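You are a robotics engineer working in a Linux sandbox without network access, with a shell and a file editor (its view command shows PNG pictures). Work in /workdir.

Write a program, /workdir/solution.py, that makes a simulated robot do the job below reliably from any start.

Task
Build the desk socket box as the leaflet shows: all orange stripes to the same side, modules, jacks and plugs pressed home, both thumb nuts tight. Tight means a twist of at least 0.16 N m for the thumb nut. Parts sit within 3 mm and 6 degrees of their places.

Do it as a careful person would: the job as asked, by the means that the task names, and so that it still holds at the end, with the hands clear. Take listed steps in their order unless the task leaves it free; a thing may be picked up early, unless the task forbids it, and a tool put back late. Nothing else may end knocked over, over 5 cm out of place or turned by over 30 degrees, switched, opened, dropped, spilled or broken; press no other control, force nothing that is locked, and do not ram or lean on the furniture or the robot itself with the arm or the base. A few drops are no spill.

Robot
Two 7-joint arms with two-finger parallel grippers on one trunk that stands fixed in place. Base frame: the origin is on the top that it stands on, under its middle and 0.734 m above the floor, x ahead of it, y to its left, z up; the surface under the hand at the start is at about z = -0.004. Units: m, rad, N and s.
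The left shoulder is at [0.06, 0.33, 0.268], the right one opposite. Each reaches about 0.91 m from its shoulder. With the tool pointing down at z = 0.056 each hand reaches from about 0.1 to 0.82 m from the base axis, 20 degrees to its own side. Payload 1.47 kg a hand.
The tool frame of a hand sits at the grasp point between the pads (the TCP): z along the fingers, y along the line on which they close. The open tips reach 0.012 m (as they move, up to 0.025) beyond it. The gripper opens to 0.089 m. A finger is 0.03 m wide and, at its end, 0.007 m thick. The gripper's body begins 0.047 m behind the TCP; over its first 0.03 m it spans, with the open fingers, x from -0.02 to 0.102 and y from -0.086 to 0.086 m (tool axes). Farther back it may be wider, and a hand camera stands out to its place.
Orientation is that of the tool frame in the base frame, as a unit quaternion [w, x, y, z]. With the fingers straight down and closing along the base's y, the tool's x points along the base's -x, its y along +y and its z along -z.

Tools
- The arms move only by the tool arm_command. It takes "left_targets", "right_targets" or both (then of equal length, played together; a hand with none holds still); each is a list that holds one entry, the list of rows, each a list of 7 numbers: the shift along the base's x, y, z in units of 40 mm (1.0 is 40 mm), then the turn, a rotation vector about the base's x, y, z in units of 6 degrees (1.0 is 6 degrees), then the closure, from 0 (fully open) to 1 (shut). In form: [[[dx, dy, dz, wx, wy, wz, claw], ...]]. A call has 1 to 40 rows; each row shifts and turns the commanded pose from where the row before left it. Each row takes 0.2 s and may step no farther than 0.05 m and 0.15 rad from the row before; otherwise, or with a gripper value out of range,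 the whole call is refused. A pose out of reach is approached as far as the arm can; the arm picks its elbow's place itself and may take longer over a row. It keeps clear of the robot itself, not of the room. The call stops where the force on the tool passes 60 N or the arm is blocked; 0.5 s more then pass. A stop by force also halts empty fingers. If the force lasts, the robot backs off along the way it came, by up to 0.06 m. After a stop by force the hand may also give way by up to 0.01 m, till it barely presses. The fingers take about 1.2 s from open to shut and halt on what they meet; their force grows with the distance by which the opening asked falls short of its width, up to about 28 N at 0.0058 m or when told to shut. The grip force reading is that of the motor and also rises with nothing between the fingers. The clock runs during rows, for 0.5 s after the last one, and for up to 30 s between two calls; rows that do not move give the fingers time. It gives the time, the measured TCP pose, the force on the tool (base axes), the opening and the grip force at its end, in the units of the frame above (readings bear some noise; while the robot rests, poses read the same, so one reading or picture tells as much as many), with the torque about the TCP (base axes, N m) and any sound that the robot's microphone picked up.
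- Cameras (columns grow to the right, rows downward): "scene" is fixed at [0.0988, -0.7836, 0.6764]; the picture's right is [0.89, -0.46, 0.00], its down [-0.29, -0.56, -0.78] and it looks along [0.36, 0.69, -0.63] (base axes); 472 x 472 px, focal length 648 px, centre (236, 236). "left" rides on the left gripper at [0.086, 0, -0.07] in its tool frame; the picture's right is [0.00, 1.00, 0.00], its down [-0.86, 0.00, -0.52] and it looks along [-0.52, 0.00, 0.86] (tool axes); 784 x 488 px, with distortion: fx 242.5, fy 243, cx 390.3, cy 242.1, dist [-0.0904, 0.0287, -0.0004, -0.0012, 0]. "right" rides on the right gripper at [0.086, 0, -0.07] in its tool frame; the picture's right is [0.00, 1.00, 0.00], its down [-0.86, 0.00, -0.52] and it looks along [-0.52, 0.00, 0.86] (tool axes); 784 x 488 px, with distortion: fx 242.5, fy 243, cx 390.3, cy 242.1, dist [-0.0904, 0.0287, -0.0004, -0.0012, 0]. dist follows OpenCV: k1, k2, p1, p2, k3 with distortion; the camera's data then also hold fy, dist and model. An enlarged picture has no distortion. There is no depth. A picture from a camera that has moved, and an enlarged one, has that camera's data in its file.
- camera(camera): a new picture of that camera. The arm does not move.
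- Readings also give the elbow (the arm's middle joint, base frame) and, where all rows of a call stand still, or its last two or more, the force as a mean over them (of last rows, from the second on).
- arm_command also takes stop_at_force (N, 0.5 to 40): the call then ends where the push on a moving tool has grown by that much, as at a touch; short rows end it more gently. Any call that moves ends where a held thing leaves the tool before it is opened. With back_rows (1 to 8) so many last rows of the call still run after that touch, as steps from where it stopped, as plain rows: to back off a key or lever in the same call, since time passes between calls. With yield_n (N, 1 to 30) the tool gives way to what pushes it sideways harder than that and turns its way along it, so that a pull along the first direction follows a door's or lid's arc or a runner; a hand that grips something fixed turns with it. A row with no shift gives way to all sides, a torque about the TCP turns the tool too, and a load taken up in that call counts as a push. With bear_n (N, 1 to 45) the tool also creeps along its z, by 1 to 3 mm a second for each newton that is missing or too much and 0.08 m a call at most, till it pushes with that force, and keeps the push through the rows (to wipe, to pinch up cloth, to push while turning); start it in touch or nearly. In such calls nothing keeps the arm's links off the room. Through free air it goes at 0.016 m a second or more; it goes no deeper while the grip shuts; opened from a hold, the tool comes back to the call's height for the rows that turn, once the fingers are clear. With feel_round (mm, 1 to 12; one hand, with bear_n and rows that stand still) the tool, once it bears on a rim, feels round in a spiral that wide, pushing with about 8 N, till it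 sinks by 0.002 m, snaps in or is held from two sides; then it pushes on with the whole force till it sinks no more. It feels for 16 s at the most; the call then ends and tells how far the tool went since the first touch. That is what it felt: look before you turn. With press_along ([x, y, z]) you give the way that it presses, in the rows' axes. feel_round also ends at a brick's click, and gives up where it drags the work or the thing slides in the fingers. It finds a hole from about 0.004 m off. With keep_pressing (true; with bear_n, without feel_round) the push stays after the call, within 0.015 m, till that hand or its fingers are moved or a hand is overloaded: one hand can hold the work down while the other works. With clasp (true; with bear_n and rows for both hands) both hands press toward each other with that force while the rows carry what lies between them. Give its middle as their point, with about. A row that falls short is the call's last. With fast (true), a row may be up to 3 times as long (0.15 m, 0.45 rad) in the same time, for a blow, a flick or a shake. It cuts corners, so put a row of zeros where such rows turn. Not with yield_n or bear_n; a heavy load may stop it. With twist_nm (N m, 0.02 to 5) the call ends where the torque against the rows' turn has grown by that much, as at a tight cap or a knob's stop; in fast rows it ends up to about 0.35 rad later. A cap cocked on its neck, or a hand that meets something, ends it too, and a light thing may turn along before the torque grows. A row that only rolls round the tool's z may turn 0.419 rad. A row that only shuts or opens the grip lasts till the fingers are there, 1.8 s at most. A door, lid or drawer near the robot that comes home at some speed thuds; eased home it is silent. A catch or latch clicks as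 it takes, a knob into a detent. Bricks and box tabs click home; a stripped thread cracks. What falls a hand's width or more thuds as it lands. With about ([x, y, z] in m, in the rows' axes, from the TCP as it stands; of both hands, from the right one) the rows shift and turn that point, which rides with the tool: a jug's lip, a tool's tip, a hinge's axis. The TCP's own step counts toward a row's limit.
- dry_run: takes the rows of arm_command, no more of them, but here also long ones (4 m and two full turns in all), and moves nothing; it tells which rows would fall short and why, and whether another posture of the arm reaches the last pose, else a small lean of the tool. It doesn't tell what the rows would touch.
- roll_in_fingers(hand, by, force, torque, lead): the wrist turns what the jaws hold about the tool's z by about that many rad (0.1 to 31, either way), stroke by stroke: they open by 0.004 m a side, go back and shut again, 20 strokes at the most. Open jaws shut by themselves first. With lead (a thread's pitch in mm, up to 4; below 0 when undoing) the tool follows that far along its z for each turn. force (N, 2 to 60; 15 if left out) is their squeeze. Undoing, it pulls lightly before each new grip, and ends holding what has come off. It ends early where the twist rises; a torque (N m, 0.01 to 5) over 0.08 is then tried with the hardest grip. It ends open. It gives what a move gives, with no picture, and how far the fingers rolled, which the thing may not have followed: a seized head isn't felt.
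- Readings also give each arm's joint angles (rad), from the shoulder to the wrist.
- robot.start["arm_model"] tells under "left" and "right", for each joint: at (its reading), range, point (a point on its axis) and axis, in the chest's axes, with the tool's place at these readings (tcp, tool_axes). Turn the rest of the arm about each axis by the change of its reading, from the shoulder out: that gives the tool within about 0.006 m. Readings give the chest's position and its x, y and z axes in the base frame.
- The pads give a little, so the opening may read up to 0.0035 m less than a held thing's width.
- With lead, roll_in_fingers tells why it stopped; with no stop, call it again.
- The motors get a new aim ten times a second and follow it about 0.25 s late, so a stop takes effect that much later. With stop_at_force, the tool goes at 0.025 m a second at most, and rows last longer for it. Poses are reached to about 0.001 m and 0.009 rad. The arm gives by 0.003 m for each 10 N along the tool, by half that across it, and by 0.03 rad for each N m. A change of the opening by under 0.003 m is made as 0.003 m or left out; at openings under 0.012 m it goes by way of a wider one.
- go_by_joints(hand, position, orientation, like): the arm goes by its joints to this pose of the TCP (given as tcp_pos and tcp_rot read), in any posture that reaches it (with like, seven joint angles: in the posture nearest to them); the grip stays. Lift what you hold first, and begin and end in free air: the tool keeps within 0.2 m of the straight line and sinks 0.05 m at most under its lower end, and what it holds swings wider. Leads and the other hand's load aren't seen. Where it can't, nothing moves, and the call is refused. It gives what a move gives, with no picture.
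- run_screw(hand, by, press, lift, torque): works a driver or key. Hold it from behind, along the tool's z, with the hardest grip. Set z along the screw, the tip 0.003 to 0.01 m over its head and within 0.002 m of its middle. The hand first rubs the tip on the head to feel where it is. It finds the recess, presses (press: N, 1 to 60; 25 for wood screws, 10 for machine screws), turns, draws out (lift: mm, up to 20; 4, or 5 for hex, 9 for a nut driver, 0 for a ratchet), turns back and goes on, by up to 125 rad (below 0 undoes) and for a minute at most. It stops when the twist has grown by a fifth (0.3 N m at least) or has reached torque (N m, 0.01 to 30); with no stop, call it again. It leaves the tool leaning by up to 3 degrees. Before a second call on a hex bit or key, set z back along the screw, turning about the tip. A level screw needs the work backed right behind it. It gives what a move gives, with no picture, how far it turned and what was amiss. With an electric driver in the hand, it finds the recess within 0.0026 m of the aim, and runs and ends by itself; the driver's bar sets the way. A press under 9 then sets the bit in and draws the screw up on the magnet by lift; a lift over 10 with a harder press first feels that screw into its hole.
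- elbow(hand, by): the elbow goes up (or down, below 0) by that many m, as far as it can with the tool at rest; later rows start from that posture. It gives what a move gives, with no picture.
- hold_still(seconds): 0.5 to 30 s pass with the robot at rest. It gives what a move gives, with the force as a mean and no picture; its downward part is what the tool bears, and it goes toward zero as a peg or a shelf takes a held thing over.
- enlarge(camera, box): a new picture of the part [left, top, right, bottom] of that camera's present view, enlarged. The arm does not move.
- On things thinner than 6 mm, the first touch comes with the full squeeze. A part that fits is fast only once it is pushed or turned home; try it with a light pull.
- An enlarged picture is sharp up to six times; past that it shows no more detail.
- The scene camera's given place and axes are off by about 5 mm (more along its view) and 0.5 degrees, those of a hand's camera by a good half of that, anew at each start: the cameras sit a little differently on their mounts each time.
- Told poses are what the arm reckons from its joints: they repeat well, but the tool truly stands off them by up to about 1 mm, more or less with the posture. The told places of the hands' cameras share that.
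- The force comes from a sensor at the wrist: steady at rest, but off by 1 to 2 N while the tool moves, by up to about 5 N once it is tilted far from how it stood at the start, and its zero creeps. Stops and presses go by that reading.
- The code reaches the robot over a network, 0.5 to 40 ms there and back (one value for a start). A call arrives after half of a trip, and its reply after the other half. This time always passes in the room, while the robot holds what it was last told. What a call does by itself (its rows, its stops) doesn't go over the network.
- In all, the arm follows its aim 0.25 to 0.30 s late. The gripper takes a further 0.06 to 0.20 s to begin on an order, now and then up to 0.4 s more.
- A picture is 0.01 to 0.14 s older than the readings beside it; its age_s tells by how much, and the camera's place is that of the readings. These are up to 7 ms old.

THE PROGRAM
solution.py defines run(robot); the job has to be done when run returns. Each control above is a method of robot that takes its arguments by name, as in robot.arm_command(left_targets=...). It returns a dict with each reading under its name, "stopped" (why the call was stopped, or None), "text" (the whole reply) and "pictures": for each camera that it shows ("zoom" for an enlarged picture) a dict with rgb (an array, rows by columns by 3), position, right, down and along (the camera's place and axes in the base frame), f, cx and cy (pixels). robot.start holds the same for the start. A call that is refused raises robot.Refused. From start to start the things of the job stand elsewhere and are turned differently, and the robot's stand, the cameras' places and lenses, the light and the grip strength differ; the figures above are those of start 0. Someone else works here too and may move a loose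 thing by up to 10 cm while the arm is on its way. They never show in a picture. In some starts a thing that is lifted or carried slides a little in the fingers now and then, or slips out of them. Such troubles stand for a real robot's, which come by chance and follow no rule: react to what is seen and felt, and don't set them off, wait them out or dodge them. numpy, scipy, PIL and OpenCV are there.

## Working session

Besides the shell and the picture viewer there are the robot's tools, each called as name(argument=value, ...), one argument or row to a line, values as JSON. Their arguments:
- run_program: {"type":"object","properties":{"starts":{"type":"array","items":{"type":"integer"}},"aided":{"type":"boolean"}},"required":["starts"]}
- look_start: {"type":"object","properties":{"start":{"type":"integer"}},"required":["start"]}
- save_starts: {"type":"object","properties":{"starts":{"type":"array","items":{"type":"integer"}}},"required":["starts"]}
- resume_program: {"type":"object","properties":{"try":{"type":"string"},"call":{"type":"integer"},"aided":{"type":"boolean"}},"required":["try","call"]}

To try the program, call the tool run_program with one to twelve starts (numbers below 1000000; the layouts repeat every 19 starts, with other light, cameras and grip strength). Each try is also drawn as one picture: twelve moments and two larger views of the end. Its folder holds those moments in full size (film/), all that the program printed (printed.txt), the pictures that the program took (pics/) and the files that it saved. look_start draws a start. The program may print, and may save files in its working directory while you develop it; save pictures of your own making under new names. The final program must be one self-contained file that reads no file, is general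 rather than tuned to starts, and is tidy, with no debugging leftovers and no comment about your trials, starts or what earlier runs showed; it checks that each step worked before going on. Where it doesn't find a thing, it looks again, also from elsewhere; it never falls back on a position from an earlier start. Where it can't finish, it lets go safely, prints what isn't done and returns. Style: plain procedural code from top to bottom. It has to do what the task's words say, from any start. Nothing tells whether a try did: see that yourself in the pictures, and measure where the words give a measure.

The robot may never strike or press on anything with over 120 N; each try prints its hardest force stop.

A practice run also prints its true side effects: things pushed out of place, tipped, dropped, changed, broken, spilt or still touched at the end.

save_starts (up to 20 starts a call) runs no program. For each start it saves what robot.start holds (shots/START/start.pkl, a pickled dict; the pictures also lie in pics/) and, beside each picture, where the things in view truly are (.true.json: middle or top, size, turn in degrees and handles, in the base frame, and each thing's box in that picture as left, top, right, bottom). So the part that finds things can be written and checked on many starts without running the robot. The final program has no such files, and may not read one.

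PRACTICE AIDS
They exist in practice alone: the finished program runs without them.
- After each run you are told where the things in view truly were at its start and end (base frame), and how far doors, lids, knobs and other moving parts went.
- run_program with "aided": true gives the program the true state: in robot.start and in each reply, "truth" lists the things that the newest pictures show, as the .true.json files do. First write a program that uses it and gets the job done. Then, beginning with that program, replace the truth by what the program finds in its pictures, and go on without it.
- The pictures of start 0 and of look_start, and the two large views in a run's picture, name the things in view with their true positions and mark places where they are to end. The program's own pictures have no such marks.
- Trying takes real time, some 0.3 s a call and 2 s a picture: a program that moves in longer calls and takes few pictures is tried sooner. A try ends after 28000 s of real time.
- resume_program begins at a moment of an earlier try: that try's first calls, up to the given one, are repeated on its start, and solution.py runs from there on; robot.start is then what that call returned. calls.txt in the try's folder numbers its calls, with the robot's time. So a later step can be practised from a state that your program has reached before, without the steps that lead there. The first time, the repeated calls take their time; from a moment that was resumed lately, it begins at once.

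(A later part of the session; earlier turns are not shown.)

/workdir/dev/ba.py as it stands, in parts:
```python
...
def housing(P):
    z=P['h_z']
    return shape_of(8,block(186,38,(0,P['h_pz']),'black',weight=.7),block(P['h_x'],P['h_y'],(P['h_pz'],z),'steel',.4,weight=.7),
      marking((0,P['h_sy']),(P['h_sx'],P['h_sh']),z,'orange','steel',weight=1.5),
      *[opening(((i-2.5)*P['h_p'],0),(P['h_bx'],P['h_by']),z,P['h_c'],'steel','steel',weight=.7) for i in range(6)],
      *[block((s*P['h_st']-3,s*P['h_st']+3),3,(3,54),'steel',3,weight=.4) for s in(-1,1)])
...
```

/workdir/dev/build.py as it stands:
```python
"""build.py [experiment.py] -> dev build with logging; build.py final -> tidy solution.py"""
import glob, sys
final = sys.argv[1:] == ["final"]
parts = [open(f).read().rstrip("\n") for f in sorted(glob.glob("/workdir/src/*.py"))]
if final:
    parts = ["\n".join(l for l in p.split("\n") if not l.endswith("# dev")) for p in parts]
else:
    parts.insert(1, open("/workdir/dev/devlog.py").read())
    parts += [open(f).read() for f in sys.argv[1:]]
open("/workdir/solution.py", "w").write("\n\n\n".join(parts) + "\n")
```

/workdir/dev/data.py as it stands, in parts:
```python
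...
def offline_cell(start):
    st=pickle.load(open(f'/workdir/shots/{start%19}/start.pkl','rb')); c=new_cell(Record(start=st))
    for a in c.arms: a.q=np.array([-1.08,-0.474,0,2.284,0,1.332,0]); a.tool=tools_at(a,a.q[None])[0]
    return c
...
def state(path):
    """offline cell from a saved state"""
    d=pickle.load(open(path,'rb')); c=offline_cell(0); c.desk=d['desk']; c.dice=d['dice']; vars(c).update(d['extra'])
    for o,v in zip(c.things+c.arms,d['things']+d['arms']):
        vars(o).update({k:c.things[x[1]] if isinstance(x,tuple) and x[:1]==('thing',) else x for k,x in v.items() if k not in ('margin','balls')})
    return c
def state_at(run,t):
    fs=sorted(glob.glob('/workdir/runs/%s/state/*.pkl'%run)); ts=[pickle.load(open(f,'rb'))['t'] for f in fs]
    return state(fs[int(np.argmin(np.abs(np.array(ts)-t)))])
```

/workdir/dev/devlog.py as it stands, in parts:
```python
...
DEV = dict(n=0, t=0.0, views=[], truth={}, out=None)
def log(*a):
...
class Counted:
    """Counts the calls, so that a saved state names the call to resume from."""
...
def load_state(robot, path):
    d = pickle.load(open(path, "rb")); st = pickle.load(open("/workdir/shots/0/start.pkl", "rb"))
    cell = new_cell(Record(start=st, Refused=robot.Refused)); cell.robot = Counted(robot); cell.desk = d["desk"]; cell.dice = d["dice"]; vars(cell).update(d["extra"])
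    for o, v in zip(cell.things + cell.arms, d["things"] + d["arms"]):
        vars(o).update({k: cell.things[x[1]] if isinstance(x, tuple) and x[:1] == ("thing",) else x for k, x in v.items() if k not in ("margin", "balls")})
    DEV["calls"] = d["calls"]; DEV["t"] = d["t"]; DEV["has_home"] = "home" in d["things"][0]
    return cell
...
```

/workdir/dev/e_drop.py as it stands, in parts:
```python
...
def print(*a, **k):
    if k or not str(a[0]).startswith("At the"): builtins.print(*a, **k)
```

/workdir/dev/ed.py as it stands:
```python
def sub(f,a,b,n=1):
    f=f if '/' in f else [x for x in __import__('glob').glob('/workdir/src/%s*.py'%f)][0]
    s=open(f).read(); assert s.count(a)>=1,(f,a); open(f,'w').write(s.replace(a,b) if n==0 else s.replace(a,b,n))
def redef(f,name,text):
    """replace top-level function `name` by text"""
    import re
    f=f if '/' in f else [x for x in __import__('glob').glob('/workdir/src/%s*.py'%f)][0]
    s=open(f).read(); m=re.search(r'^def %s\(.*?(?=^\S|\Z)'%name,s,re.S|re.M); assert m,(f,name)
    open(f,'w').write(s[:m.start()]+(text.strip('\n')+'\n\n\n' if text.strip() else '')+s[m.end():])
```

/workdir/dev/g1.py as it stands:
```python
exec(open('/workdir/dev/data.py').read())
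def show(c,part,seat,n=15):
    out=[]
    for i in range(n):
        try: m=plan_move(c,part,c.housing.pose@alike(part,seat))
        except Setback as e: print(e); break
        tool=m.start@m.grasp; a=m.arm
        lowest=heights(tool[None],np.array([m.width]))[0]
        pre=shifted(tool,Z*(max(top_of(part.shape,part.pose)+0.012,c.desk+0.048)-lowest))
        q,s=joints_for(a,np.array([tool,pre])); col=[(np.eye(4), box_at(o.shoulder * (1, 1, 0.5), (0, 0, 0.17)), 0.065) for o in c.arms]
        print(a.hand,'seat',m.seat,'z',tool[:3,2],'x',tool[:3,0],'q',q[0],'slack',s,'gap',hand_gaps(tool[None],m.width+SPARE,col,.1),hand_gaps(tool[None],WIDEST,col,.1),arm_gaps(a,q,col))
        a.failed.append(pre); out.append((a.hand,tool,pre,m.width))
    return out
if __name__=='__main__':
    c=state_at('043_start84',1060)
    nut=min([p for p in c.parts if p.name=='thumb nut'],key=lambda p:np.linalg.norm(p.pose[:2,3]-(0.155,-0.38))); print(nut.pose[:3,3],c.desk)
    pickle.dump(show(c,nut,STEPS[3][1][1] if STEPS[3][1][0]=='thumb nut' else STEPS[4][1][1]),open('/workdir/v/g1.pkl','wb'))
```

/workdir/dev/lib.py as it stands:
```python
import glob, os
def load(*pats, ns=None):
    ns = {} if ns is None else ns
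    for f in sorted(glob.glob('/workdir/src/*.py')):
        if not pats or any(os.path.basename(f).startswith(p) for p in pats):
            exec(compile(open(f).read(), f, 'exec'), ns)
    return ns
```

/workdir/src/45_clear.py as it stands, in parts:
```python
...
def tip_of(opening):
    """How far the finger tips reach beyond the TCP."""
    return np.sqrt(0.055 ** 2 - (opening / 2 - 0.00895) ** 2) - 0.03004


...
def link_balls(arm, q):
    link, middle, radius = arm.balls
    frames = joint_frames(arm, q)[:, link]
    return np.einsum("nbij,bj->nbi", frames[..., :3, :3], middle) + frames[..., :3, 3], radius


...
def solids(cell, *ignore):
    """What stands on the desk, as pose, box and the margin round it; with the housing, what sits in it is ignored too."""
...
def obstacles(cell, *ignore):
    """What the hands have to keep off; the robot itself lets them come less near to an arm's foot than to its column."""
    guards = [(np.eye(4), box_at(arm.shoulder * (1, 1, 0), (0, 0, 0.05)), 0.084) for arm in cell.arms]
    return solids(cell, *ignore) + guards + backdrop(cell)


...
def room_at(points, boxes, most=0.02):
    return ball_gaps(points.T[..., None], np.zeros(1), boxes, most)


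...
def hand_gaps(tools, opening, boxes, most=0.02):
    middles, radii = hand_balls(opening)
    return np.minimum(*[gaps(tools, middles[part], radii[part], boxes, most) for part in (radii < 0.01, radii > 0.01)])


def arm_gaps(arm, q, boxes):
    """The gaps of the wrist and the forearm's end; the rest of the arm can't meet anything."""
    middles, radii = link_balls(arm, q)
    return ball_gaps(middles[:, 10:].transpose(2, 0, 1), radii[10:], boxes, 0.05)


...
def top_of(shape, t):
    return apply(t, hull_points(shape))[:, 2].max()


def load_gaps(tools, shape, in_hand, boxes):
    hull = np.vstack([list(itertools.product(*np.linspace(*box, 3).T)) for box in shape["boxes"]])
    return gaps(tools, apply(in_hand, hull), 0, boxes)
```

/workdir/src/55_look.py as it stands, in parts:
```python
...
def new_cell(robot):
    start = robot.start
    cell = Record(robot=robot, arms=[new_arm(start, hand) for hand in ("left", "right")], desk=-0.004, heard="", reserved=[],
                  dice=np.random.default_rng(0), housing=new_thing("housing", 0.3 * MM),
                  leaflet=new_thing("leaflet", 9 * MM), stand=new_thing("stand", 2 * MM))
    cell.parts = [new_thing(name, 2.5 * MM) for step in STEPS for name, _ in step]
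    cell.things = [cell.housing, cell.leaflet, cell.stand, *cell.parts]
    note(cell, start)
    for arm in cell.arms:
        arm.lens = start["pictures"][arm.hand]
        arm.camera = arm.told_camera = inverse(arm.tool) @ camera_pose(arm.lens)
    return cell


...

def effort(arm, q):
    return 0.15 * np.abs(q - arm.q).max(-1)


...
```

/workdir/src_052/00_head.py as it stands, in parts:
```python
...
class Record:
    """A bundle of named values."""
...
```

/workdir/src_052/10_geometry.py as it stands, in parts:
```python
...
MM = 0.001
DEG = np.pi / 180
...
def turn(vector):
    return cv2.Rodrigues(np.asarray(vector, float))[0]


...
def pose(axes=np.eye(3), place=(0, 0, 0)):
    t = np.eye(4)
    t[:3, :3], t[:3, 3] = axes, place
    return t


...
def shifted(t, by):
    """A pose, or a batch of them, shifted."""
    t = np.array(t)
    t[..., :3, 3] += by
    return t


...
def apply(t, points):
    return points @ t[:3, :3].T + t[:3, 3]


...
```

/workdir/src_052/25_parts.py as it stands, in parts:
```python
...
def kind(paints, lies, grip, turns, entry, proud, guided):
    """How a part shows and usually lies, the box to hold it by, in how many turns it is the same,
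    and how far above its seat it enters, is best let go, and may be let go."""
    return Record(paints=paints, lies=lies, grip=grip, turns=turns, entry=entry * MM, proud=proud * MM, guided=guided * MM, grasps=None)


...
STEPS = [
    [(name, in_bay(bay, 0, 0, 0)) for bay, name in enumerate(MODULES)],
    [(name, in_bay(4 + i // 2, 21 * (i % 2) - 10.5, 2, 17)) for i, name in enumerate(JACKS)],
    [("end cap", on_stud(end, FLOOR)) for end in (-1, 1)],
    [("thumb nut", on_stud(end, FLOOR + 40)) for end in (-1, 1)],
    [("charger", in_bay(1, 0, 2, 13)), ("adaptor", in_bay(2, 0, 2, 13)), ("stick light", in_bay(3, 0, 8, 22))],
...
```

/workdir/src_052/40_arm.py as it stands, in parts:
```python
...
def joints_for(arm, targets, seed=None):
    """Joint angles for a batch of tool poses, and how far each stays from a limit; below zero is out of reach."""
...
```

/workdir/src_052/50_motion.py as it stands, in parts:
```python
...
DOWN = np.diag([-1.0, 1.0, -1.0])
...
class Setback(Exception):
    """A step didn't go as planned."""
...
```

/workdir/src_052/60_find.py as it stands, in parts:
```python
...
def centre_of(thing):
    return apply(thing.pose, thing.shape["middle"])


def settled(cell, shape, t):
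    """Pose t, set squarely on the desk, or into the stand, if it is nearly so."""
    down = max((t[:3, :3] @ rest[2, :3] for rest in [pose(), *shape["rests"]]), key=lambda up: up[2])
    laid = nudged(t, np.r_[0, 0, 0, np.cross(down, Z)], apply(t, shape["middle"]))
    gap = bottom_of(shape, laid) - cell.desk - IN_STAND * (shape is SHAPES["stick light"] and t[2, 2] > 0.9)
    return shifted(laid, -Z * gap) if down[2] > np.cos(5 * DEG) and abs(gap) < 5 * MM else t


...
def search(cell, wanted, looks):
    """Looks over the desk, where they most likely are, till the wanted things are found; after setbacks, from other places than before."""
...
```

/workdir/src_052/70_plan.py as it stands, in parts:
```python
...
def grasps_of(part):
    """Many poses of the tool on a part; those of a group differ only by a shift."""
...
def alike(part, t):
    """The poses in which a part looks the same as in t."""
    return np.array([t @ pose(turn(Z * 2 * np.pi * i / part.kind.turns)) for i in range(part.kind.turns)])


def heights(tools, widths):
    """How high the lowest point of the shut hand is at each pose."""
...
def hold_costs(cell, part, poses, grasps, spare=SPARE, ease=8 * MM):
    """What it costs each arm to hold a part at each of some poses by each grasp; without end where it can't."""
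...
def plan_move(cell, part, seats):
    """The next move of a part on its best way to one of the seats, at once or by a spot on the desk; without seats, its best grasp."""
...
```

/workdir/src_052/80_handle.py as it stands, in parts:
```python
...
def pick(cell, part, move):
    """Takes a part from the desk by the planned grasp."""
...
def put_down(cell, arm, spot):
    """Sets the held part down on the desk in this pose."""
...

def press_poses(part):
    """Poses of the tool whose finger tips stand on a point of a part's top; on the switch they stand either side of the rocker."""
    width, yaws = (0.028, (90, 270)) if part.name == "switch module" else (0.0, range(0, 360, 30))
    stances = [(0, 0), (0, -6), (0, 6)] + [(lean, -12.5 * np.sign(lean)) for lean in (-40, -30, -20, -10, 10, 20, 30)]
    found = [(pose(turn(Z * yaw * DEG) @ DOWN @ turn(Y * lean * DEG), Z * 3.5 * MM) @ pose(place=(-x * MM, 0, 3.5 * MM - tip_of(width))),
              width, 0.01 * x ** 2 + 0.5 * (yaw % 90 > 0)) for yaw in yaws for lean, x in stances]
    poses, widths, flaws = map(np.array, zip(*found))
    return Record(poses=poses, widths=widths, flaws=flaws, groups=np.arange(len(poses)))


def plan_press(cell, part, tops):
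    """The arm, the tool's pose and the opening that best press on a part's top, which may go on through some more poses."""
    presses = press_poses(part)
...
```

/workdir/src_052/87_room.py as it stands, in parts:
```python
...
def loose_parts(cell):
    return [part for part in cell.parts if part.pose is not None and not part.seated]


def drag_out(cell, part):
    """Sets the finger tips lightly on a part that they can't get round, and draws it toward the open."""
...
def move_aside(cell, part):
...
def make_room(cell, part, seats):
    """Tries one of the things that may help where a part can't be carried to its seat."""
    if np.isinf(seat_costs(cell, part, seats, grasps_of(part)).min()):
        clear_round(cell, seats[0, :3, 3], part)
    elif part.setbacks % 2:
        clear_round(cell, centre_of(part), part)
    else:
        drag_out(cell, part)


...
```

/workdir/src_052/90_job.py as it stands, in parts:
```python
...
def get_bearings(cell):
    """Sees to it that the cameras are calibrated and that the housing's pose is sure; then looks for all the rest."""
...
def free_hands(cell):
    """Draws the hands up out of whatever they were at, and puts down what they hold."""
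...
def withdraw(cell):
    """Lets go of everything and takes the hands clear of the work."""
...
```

```bash
cd /workdir && python3 - <<'E'
exec(open('/workdir/dev/ed.py').read())
redef('80','press_poses','''
def press_poses(part):
    """Poses of the tool whose finger tips stand on a point of a part's top; on the switch they stand either side of the rocker."""
    width, yaws = (0.028, (90, 270)) if part.name == "switch module" else (0.0, range(0, 360, 30))
    stances = [(0 * Y, X * x) for x in (0, -6, 6)] + [(Y * lean, X * -12.5 * np.sign(lean)) for lean in (-40, -30, -20, -10, 10, 20, 30)]
    if not width and not part.seated:  # for the light touch on a loose part, the hand may also lean sideways
        stances += [(X * lean, Y * 3.5 * np.sign(lean)) for lean in (-35, 35)]
    found = [(pose(turn(Z * yaw * DEG) @ DOWN @ turn(lean * DEG), Z * 3.5 * MM) @ pose(place=(Z * 3.5 - touch) * MM - Z * tip_of(width)),
              width, 0.01 * touch @ touch + 0.5 * (yaw % 90 > 0)) for yaw in yaws for lean, touch in stances]
    poses, widths, flaws = map(np.array, zip(*found))
    return Record(poses=poses, widths=widths, flaws=flaws, groups=np.arange(len(poses)))
''')
sub('55','''def effort(arm, q):''','''def forget_failures(cell):
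    for arm in cell.arms:
        arm.failed.clear()


def effort(arm, q):''')
sub('90','''            for arm in cell.arms:
                arm.failed.clear()
''','''            forget_failures(cell)
''')
sub('87','''    """Tries one of the things that may help where a part can't be carried to its seat."""
''','''    """Tries one of the things that may help where a part can't be carried to its seat."""
    forget_failures(cell)
''')
E
cat > dev/g3.py <<'E'
exec(open('/workdir/dev/data.py').read())
c=state_at('043_start84',100); rng=np.random.default_rng(0)
for p in c.parts: p.pose=None
seats={n:s for st in STEPS for n,s in st}
for name in ('thumb nut','red jack','white socket module','switch module','end cap','charger'):
    part=[p for p in c.parts if p.name==name][0]; row=[]
    rest=max(part.shape['rests'],key=lambda t:t[2,:3]@part.kind.lies)
    for r in (0.095,0.105,0.115,0.125,0.14):
        s=''
        for k in range(6):
            b=rng.uniform(-0.7,1.0); d=np.array([np.cos(b),-np.sin(b),0]); t=pose(turn(Z*rng.uniform(0,6.28)))@rest
            part.pose=shifted(t,(c.arms[0].shoulder+d*r-apply(t,part.shape['middle']))*(1,1,0)+Z*c.desk)
            try: m=plan_move(c,part,c.housing.pose@alike(part,seats[name])); s+=m.arm.hand[0].upper()
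            except Setback: s+='-'
            top=pose(turn(Z*np.arctan2(part.pose[1,0],part.pose[0,0])),(*centre_of(part)[:2],top_of(part.shape,part.pose)))
            try: a,tool,o=plan_press(c,part,np.array([top,shifted(top,d*0.035)])); s+=(a.hand[0] if abs(tool[2,1])<.1 else 's')+' '
            except Setback: s+='. '
        row.append(s)
    print('%-20s'%name,'| '.join(row)); part.pose=None
E
time python3 dev/g3.py
```

```text
thumb nut            -. -. -. -. -. -. | L. L. L. L. L. L. | Ll Ll Ll Ll Ll Ll | Ll Ll Ll Ll Ll Ll | Ll Ll Ll Ll Ll Ll 
red jack             L. L. -. -. -. -. | L. L. L. L. L. -. | Ll Ll Ll Ll Ll Ll | Ll Ll Ll Ll Ll Ll | Ll Ll Ll Ll Ll Ll 
white socket module  L. L. L. -. L. -. | L. L. L. L. L. L. | Ll Ll Ll Ll Ll Ll | Ll Ll Ll Ll Ll Ll | Ll Ll Ll Ll Ll Ll 
switch module        -. L. L. L. -. L. | L. L. L. L. L. L. | L. Ll Ll Ll L. Ll | L. L. Ll L. Ll Ll | Ll L. Ll L. Ll L. 
end cap              L. L. L. L. L. L. | L. L. L. L. L. L. | Ll Ll Ll Ll Ll Ll | Ll Ll Ll Ll Ll Ll | Ll Ll Ll Ll Ll Ll 
charger              L. L. L. L. L. L. | L. L. L. L. L. L. | Ll Ll Ll Ll Ll Ll | Ll Ll Ll Ll Ll Ll | Ll Ll Ll Ll Ll Ll 
real	8m10.762s
user	12m14.767s
sys	0m22.295s
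```

```bash
cd /workdir && cat > dev/g4.py <<'E'
exec(open('/workdir/dev/data.py').read())
c=state_at('043_start84',100); rng=np.random.default_rng(0)
for p in c.parts: p.pose=None
part=[p for p in c.parts if p.name=='thumb nut'][0]; print(part.seated)
part.pose=pose(place=c.arms[0].shoulder*(1,1,0)+(0.103,0,c.desk)); top=shifted(part.pose,Z*0.014)
P=press_poses(part); print(len(P.poses))
for sh in (0,0.035):
    co=hold_costs(c,part,np.array([shifted(top,X*sh)]),P,0,2*MM); print(np.sort(co.ravel())[:5])
T=top@P.poses; i=np.nonzero((np.abs(T[:,2,1])>.1)&(T[:,0,2]<-.4))[0]
q,s=joints_for(c.arms[0],T[i]); print(s,q,hand_gaps(T[i],0,obstacles(c,part)),heights(T[i],P.widths[i])-c.desk, arm_gaps(c.arms[0],q,obstacles(c,part)))
E
time python3 dev/g4.py; uptime
```

```text
False
144
[inf inf inf inf inf]
[0.827 1.11  1.111 8.645 8.648]
[0.167 0.195 0.167 0.167 0.195 0.168] [[ 0.286 -0.252  0.     2.992 -0.161  1.005 -1.68 ]
 [ 0.    -0.223  0.     2.964 -0.     1.011 -1.571]
 [-0.285 -0.252  0.     2.992  0.161  1.005 -1.461]
 [ 0.286 -0.251  0.     2.992 -0.161  1.004  1.462]
 [ 0.001 -0.222  0.     2.964  0.     1.011  1.571]
 [-0.285 -0.251  0.     2.991  0.161  1.004  1.68 ]] [0.005 0.01  0.005 0.005 0.01  0.005] [0.014 0.014 0.014 0.014 0.014 0.014] [-0.013 -0.006 -0.013 -0.013 -0.006 -0.013]
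 09:21:08 up 1 day,  2:15,  0 users,  load average: 0.02, 0.42, 0.64
real	0m1.440s
user	0m1.184s
sys	0m0.167s
```

```bash
cd /workdir && cat >> dev/g4.py <<'E'
B=obstacles(c,part); m,r=link_balls(c.arms[0],q[1:2])
G=np.array([[room_at(m[0,j][None],[b],0.3)[0]-r[j] for b in B] for j in range(10,30)]); j,k=np.unravel_index(G.argmin(),G.shape); print(j+10,m[0,j+10],B[k],G.min(),m[0,10:30:2])
print(c.arms[0].point, c.arms[0].at, offline_cell(0).arms[0].at)
E
python3 dev/g4.py | tail -32
```

```text
False
144
[inf inf inf inf inf]
[0.827 1.11  1.111 8.645 8.648]
[0.167 0.195 0.167 0.167 0.195 0.168] [[ 0.286 -0.252  0.     2.992 -0.161  1.005 -1.68 ]
 [ 0.    -0.223  0.     2.964 -0.     1.011 -1.571]
 [-0.285 -0.252  0.     2.992  0.161  1.005 -1.461]
 [ 0.286 -0.251  0.     2.992 -0.161  1.004  1.462]
 [ 0.001 -0.222  0.     2.964  0.     1.011  1.571]
 [-0.285 -0.251  0.     2.991  0.161  1.004  1.68 ]] [0.005 0.01  0.005 0.005 0.01  0.005] [0.014 0.014 0.014 0.014 0.014 0.014] [-0.013 -0.006 -0.013 -0.013 -0.006 -0.013]
10 [0.158 0.397 0.307] (array([[1., 0., 0., 0.],
       [0., 1., 0., 0.],
       [0., 0., 1., 0.],
       [0., 0., 0., 1.]]), array([[ 0.06 ,  0.33 , -0.036],
       [ 0.06 ,  0.33 ,  0.304]]), 0.065) -0.006400105932379926 [[0.158 0.397 0.307]
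 [0.191 0.363 0.235]
 [0.187 0.402 0.243]
 [0.182 0.441 0.25 ]
 [0.202 0.412 0.223]
 [0.205 0.418 0.175]
 [0.207 0.425 0.126]
 [0.208 0.428 0.101]
 [0.234 0.428 0.14 ]
 [0.261 0.428 0.178]]
[[0.06  0.33  0.268]
 [0.06  0.33  0.268]
 [0.033 0.352 0.559]
 [0.072 0.317 0.565]
 [0.333 0.083 0.575]
 [0.333 0.083 0.575]
 [0.39  0.033 0.478]] [ 0.677 -0.119  0.052  1.885  0.005  1.376 -2.415] [ 0.504 -0.095  0.006  2.073  0.001  1.163 -2.632]
```

```bash
cd /workdir && sed -i "s/if k not in ('margin','balls')/if k != 'margin'/" dev/data.py && sed -i 's/if k not in ("margin", "balls")/if k != "margin"/' dev/devlog.py && python3 dev/g4.py | head -4; python3 dev/g1.py; sed -i "s/for r in (0.095,0.105,0.115,0.125,0.14)/for r in (0.09,0.097,0.105)/; s/for k in range(6)/for k in range(4)/; s/'switch module','end cap','charger')/'end cap')/" dev/g3.py; time OMP_NUM_THREADS=1 OPENBLAS_NUM_THREADS=1 python3 dev/g3.py
```

```text
False
144
[2.774 2.787 9.225 9.23  9.609]
[0.592 0.695 0.695 1.374 1.378]
[ 0.152 -0.378 -0.002] -0.0021602140550533045
right seat None z [-0.514  0.384 -0.767] x [ 0.616 -0.457 -0.642] q [-0.575 -0.099  0.     2.893  0.051  1.043  0.023] slack [0.266 0.282] gap [0.021] [0.034] [0.05  0.049]
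right seat None z [-0.399  0.299 -0.867] x [ 0.696 -0.517 -0.499] q [-0.563 -0.328  0.     3.042  0.049  0.949  0.036] slack [0.117 0.15 ] gap [0.021] [0.032] [0.005 0.006]
right seat None z [-0.568  0.067 -0.821] x [ 0.815 -0.094 -0.572] q [-0.284 -0.203  0.     2.966 -0.113  0.983 -0.075] slack [0.193 0.217] gap [0.02] [0.027] [0.029 0.028]
found no way to carry the thumb nut
thumb nut            -. -. -. -. | -s -s -s -s | Ll Ll Ll Ll 
red jack             -. -. -. -. | -s Ls -s Ls | Ll Ll Ll Ll 
white socket module  L. -. L. -. | Ls Ls Ls Ls | Ll Ll Ll Ll 
end cap              L. L. L. -. | Ls Ls Ls Ls | Ll Ll Ll Ll 
real	2m7.134s
user	2m0.263s
sys	0m6.224s
```

```bash
cd /workdir && cat > dev/e_foot.py <<'E'
real_press_poses = press_poses
def press_poses(part):
    p = real_press_poses(part)
    if DEV.get("sideways"): p.flaws = p.flaws + 20 * (np.abs(p.poses[:, 2, 1]) < 0.1)
    return p
def radius(cell, part): return min(np.linalg.norm((centre_of(part) - a.shoulder)[:2]) for a in cell.arms)
def attempt(cell, what, f):
    for _ in range(4):
        try:
            free_hands(cell); search(cell, cell.parts, 3); f(); log("OK", what); return True
        except Exception as e: log("SETBACK", what, e, "" if isinstance(e, Setback) else traceback.format_exc())
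def near_foot(cell, part):
    for r in (0.1, 0.105, 0.11, 0.12):
        rest = settled(cell, part.shape, part.pose); spots = []
        for a in cell.arms:
            for b in np.linspace(-0.6, 0.9, 4):
                t = pose(turn(Z * cell.dice.uniform(0, 6.28))) @ rest
                spots.append(shifted(t, (a.shoulder + np.array([np.cos(b), -a.side * np.sin(b), 0]) * r - apply(t, part.shape["middle"])) * (1, 1, 0)))
        spots = np.array(spots); spots = spots[load_gaps(spots, part.shape, np.eye(4), solids(cell, part)) > 0]
        if not len(spots): continue
        grasps = grasps_of(part); here = hold_costs(cell, part, part.pose[None], grasps)[0] + grasps.flaws; there = hold_costs(cell, part, spots, grasps)
        total = here + there; i, side, g = np.unravel_index(np.argmin(total), total.shape)
        if np.isfinite(total.min()):
            arm = cell.arms[side]
            pick(cell, part, Record(arm=arm, start=part.pose, grasp=grasps.poses[g], width=grasps.widths[g])); put_down(cell, arm, spots[i]); log("AT", part.name, radius(cell, part)); return
    raise Setback("no spot")
def run(robot):
    cell = new_cell(Counted(robot))
    for _ in range(3):
        try: get_bearings(cell); break
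        except Setback as e: log("SETBACK", e)
    for part in [p for p in loose_parts(cell) if radius(cell, p) < 0.15]:
        attempt(cell, "aside %s %.3f" % (part.name, radius(cell, part)), lambda: move_aside(cell, part)); forget_failures(cell)
    for name in ("thumb nut", "red jack", "white socket module"):
        part = [p for p in cell.parts if p.name == name][0]
        if attempt(cell, "near " + name, lambda: near_foot(cell, part)):
            DEV["sideways"] = True
            attempt(cell, "drag " + name, lambda: drag_out(cell, part)); log("NOW", part.pose is not None and radius(cell, part))
            attempt(cell, "aside " + name, lambda: move_aside(cell, part))
        forget_failures(cell)
    withdraw(cell)
E
python3 dev/build.py dev/e_foot.py
```

```text
(no output)
```

run_program(
  starts=[160,155,154,16],
  aided=true,
)

```text
start 160: the program ran to its end; ended at 563 s after 355 calls; force stops 0; side effects: none; picture: runs/054_start160/film.png
truly, at the start (base frame, m): socket housing middle [0.305, -0.117, 0.025], turned -79.0 degrees; end cap middle [0.237, -0.334, 0.018], turned 51.0 degrees; end cap middle [0.642, -0.427, 0.018], turned 9.0 degrees; switch module middle [0.238, 0.125, 0.015], turned -78.0 degrees; socket module middle [0.463, 0.16, 0.014], turned -100.0 degrees; socket module middle [0.185, 0.235, 0.014], turned 28.0 degrees; charging module middle [0.457, 0.306, 0.014], turned -62.0 degrees; data module middle [0.347, 0.348, 0.014], turned -148.0 degrees; phone module middle [0.134, 0.05, 0.014], turned 7.0 degrees; network jack middle [0.415, -0.013, 0.006], turned 133.0 degrees; network jack middle [0.343, 0.102, 0.006], turned -54.0 degrees; network jack middle [0.315, 0.201, 0.006],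 turned 0.0 degrees; network jack middle [0.402, -0.215, 0.006], turned 144.0 degrees; tablet charger middle [0.339, -0.43, 0.011], turned 175.0 degrees; power adaptor middle [0.403, -0.567, 0.013], turned 80.0 degrees; stick light middle [0.493, -0.488, 0.036], turned -80.0 degrees
truly, at the end (base frame, m): socket housing middle [0.305, -0.117, 0.025], turned -79.0 degrees; end cap middle [0.237, -0.334, 0.018], turned 51.0 degrees; end cap middle [0.642, -0.427, 0.018], turned 9.0 degrees; switch module middle [0.238, 0.125, 0.015], turned -78.0 degrees; socket module middle [0.453, -0.252, 0.014], turned -150.0 degrees; socket module middle [0.185, 0.235, 0.014], turned 28.0 degrees; charging module middle [0.457, 0.306, 0.014], turned -62.0 degrees; data module middle [0.347, 0.348, 0.014], turned -148.0 degrees; phone module middle [0.134, 0.05, 0.014], turned 7.0 degrees; network jack middle [0.415, -0.013, 0.006], turned 133.0 degrees; network jack middle [0.343, 0.102, 0.006], turned -54.0 degrees; network jack middle [0.315, 0.201, 0.006], turned 0.0 degrees; network jack middle [0.151, -0.161, 0.007], turned -130.0 degrees; tablet charger middle [0.339, -0.43, 0.011], turned 175.0 degrees; power adaptor middle [0.403, -0.567, 0.013], turned 80.0 degrees; stick light middle [0.493, -0.488, 0.036], turned -80.0 degrees

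start 155: the program ran to its end; ended at 745 s after 387 calls; force stops 0; side effects: none; picture: runs/054_start155/film.png
truly, at the start (base frame, m): socket housing middle [0.325, 0.111, 0.021], turned -103.0 degrees; end cap middle [0.09, -0.016, 0.014], turned -25.0 degrees; end cap middle [0.288, -0.308, 0.014], turned -79.0 degrees; switch module middle [0.357, 0.688, 0.012], turned 175.0 degrees; socket module middle [0.185, 0.373, 0.01], turned 103.0 degrees; socket module middle [0.453, 0.357, 0.01], turned 134.0 degrees; charging module middle [0.433, 0.138, 0.01], turned 126.0 degrees; data module middle [0.29, 0.613, 0.01], turned -120.0 degrees; phone module middle [0.227, 0.248, 0.01], turned 132.0 degrees; network jack middle [0.401, 0.431, 0.002], turned -14.0 degrees; network jack middle [0.29, 0.465, 0.002], turned -28.0 degrees; network jack middle [0.428, -0.18, 0.002], turned -179.0 degrees; network jack middle [0.483, 0.202, 0.002], turned 155.0 degrees; tablet charger middle [0.214, -0.254, 0.007], turned -3.0 degrees; power adaptor middle [0.133, -0.168, 0.009], turned -155.0 degrees; stick light middle [0.347, -0.208, 0.033], turned -106.0 degrees
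truly, at the end (base frame, m): socket housing middle [0.325, 0.111, 0.021], turned -103.0 degrees; end cap middle [0.09, -0.016, 0.014], turned -25.0 degrees; end cap middle [0.288, -0.308, 0.014], turned -79.0 degrees; switch module middle [0.357, 0.688, 0.012], turned 175.0 degrees; socket module middle [0.211, 0.362, 0.01], turned 89.0 degrees; socket module middle [0.453, 0.357, 0.01], turned 134.0 degrees; charging module middle [0.433, 0.138, 0.01], turned 126.0 degrees; data module middle [0.29, 0.613, 0.01], turned -120.0 degrees; phone module middle [0.227, 0.248, 0.01], turned 132.0 degrees; network jack middle [0.401, 0.431, 0.002], turned -14.0 degrees; network jack middle [0.29, 0.465, 0.002], turned -28.0 degrees; network jack middle [0.428, -0.18, 0.002], turned -179.0 degrees; network jack middle [0.182, -0.103, 0.002], turned -97.0 degrees; tablet charger middle [0.214, -0.254, 0.007], turned -3.0 degrees; power adaptor middle [0.13, -0.164, 0.009], turned -155.0 degrees; stick light middle [0.347, -0.208, 0.033], turned -106.0 degrees

start 154: the program ran to its end; ended at 425 s after 241 calls; force stops 0; side effects: none; picture: runs/054_start154/film.png
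truly, at the start (base frame, m): socket housing middle [0.328, -0.137, 0.018], turned -91.0 degrees; end cap middle [0.352, -0.448, 0.011], turned 10.0 degrees; end cap middle [0.238, -0.452, 0.011], turned 74.0 degrees; switch module middle [0.582, 0.188, 0.009], turned 153.0 degrees; socket module middle [0.425, -0.214, 0.007], turned -104.0 degrees; socket module middle [0.38, 0.114, 0.007], turned 114.0 degrees; charging module middle [0.159, 0.193, 0.007], turned -56.0 degrees; data module middle [0.192, 0.06, 0.007], turned -180.0 degrees; phone module middle [0.271, 0.273, 0.007], turned -134.0 degrees; network jack middle [0.38, 0.191, 0.0], turned -111.0 degrees; network jack middle [0.294, 0.183, 0.0], turned -156.0 degrees; network jack middle [0.434, 0.05, 0.0], turned -127.0 degrees; network jack middle [0.399, -0.016, 0.0], turned -90.0 degrees; tablet charger middle [0.448, -0.073, 0.004], turned -80.0 degrees; power adaptor middle [0.187, -0.164, 0.006], turned 113.0 degrees; stick light middle [0.503, -0.487, 0.03], turned -66.0 degrees
truly, at the end (base frame, m): socket housing middle [0.328, -0.137, 0.018], turned -91.0 degrees; end cap middle [0.352, -0.448, 0.011], turned 10.0 degrees; end cap middle [0.238, -0.452, 0.011], turned 74.0 degrees; switch module middle [0.582, 0.188, 0.009], turned 153.0 degrees; socket module middle [0.153, -0.087, 0.007], turned -154.0 degrees; socket module middle [0.38, 0.114, 0.007], turned 114.0 degrees; charging module middle [0.159, 0.193, 0.007], turned -56.0 degrees; data module middle [0.192, 0.06, 0.007], turned -180.0 degrees; phone module middle [0.271, 0.273, 0.007], turned -134.0 degrees; network jack middle [0.38, 0.191, 0.0], turned -111.0 degrees; network jack middle [0.294, 0.183, 0.0], turned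 -156.0 degrees; network jack middle [0.434, 0.05, 0.0], turned -127.0 degrees; network jack middle [0.334, 0.364, 0.0], turned 27.0 degrees; tablet charger middle [0.448, -0.073, 0.004], turned -80.0 degrees; power adaptor middle [0.187, -0.164, 0.006], turned 113.0 degrees; stick light middle [0.503, -0.487, 0.03], turned -66.0 degrees

start 16: the program ran to its end; ended at 420 s after 290 calls; force stops 0; side effects: none; picture: runs/054_start16/film.png
truly, at the start (base frame, m): socket housing middle [0.315, -0.078, 0.026], turned -75.0 degrees; end cap middle [0.399, -0.468, 0.019], turned -53.0 degrees; end cap middle [0.368, -0.372, 0.019], turned -30.0 degrees; switch module middle [0.391, 0.407, 0.017], turned -44.0 degrees; socket module middle [0.484, 0.208, 0.015], turned 82.0 degrees; socket module middle [0.105, -0.073, 0.015], turned -143.0 degrees; charging module middle [0.394, 0.075, 0.015], turned -64.0 degrees; data module middle [0.159, 0.138, 0.015], turned 69.0 degrees; phone module middle [0.176, -0.017, 0.015], turned -16.0 degrees; network jack middle [0.14, -0.254, 0.007], turned -47.0 degrees; network jack middle [0.237, 0.241, 0.007], turned 162.0 degrees; network jack middle [0.422, -0.151, 0.007], turned 165.0 degrees; network jack middle [0.349, 0.245, 0.007], turned -24.0 degrees; tablet charger middle [0.175, -0.139, 0.012], turned 102.0 degrees; power adaptor middle [0.304, -0.555, 0.014], turned 71.0 degrees; stick light middle [0.493, -0.405, 0.038], turned -77.0 degrees
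truly, at the end (base frame, m): socket housing middle [0.315, -0.078, 0.026], turned -75.0 degrees; end cap middle [0.399, -0.468, 0.019], turned -53.0 degrees; end cap middle [0.368, -0.372, 0.019], turned -30.0 degrees; switch module middle [0.391, 0.407, 0.017], turned -44.0 degrees; socket module middle [0.228, -0.463, 0.015], turned -171.0 degrees; socket module middle [0.105, -0.073, 0.015], turned -143.0 degrees; charging module middle [0.394, 0.075, 0.015], turned -64.0 degrees; data module middle [0.159, 0.138, 0.015], turned 69.0 degrees; phone module middle [0.176, -0.017, 0.015], turned -16.0 degrees; network jack middle [0.213, -0.284, 0.007], turned -79.0 degrees; network jack middle [0.237, 0.241, 0.007], turned 162.0 degrees; network jack middle [0.422, -0.151, 0.007], turned 165.0 degrees; network jack middle [0.306, 0.329, 0.008], turned -86.0 degrees; tablet charger middle [0.175, -0.139, 0.012], turned 102.0 degrees; power adaptor middle [0.304, -0.555, 0.014], turned 71.0 degrees; stick light middle [0.493, -0.405, 0.038], turned -77.0 degrees
```

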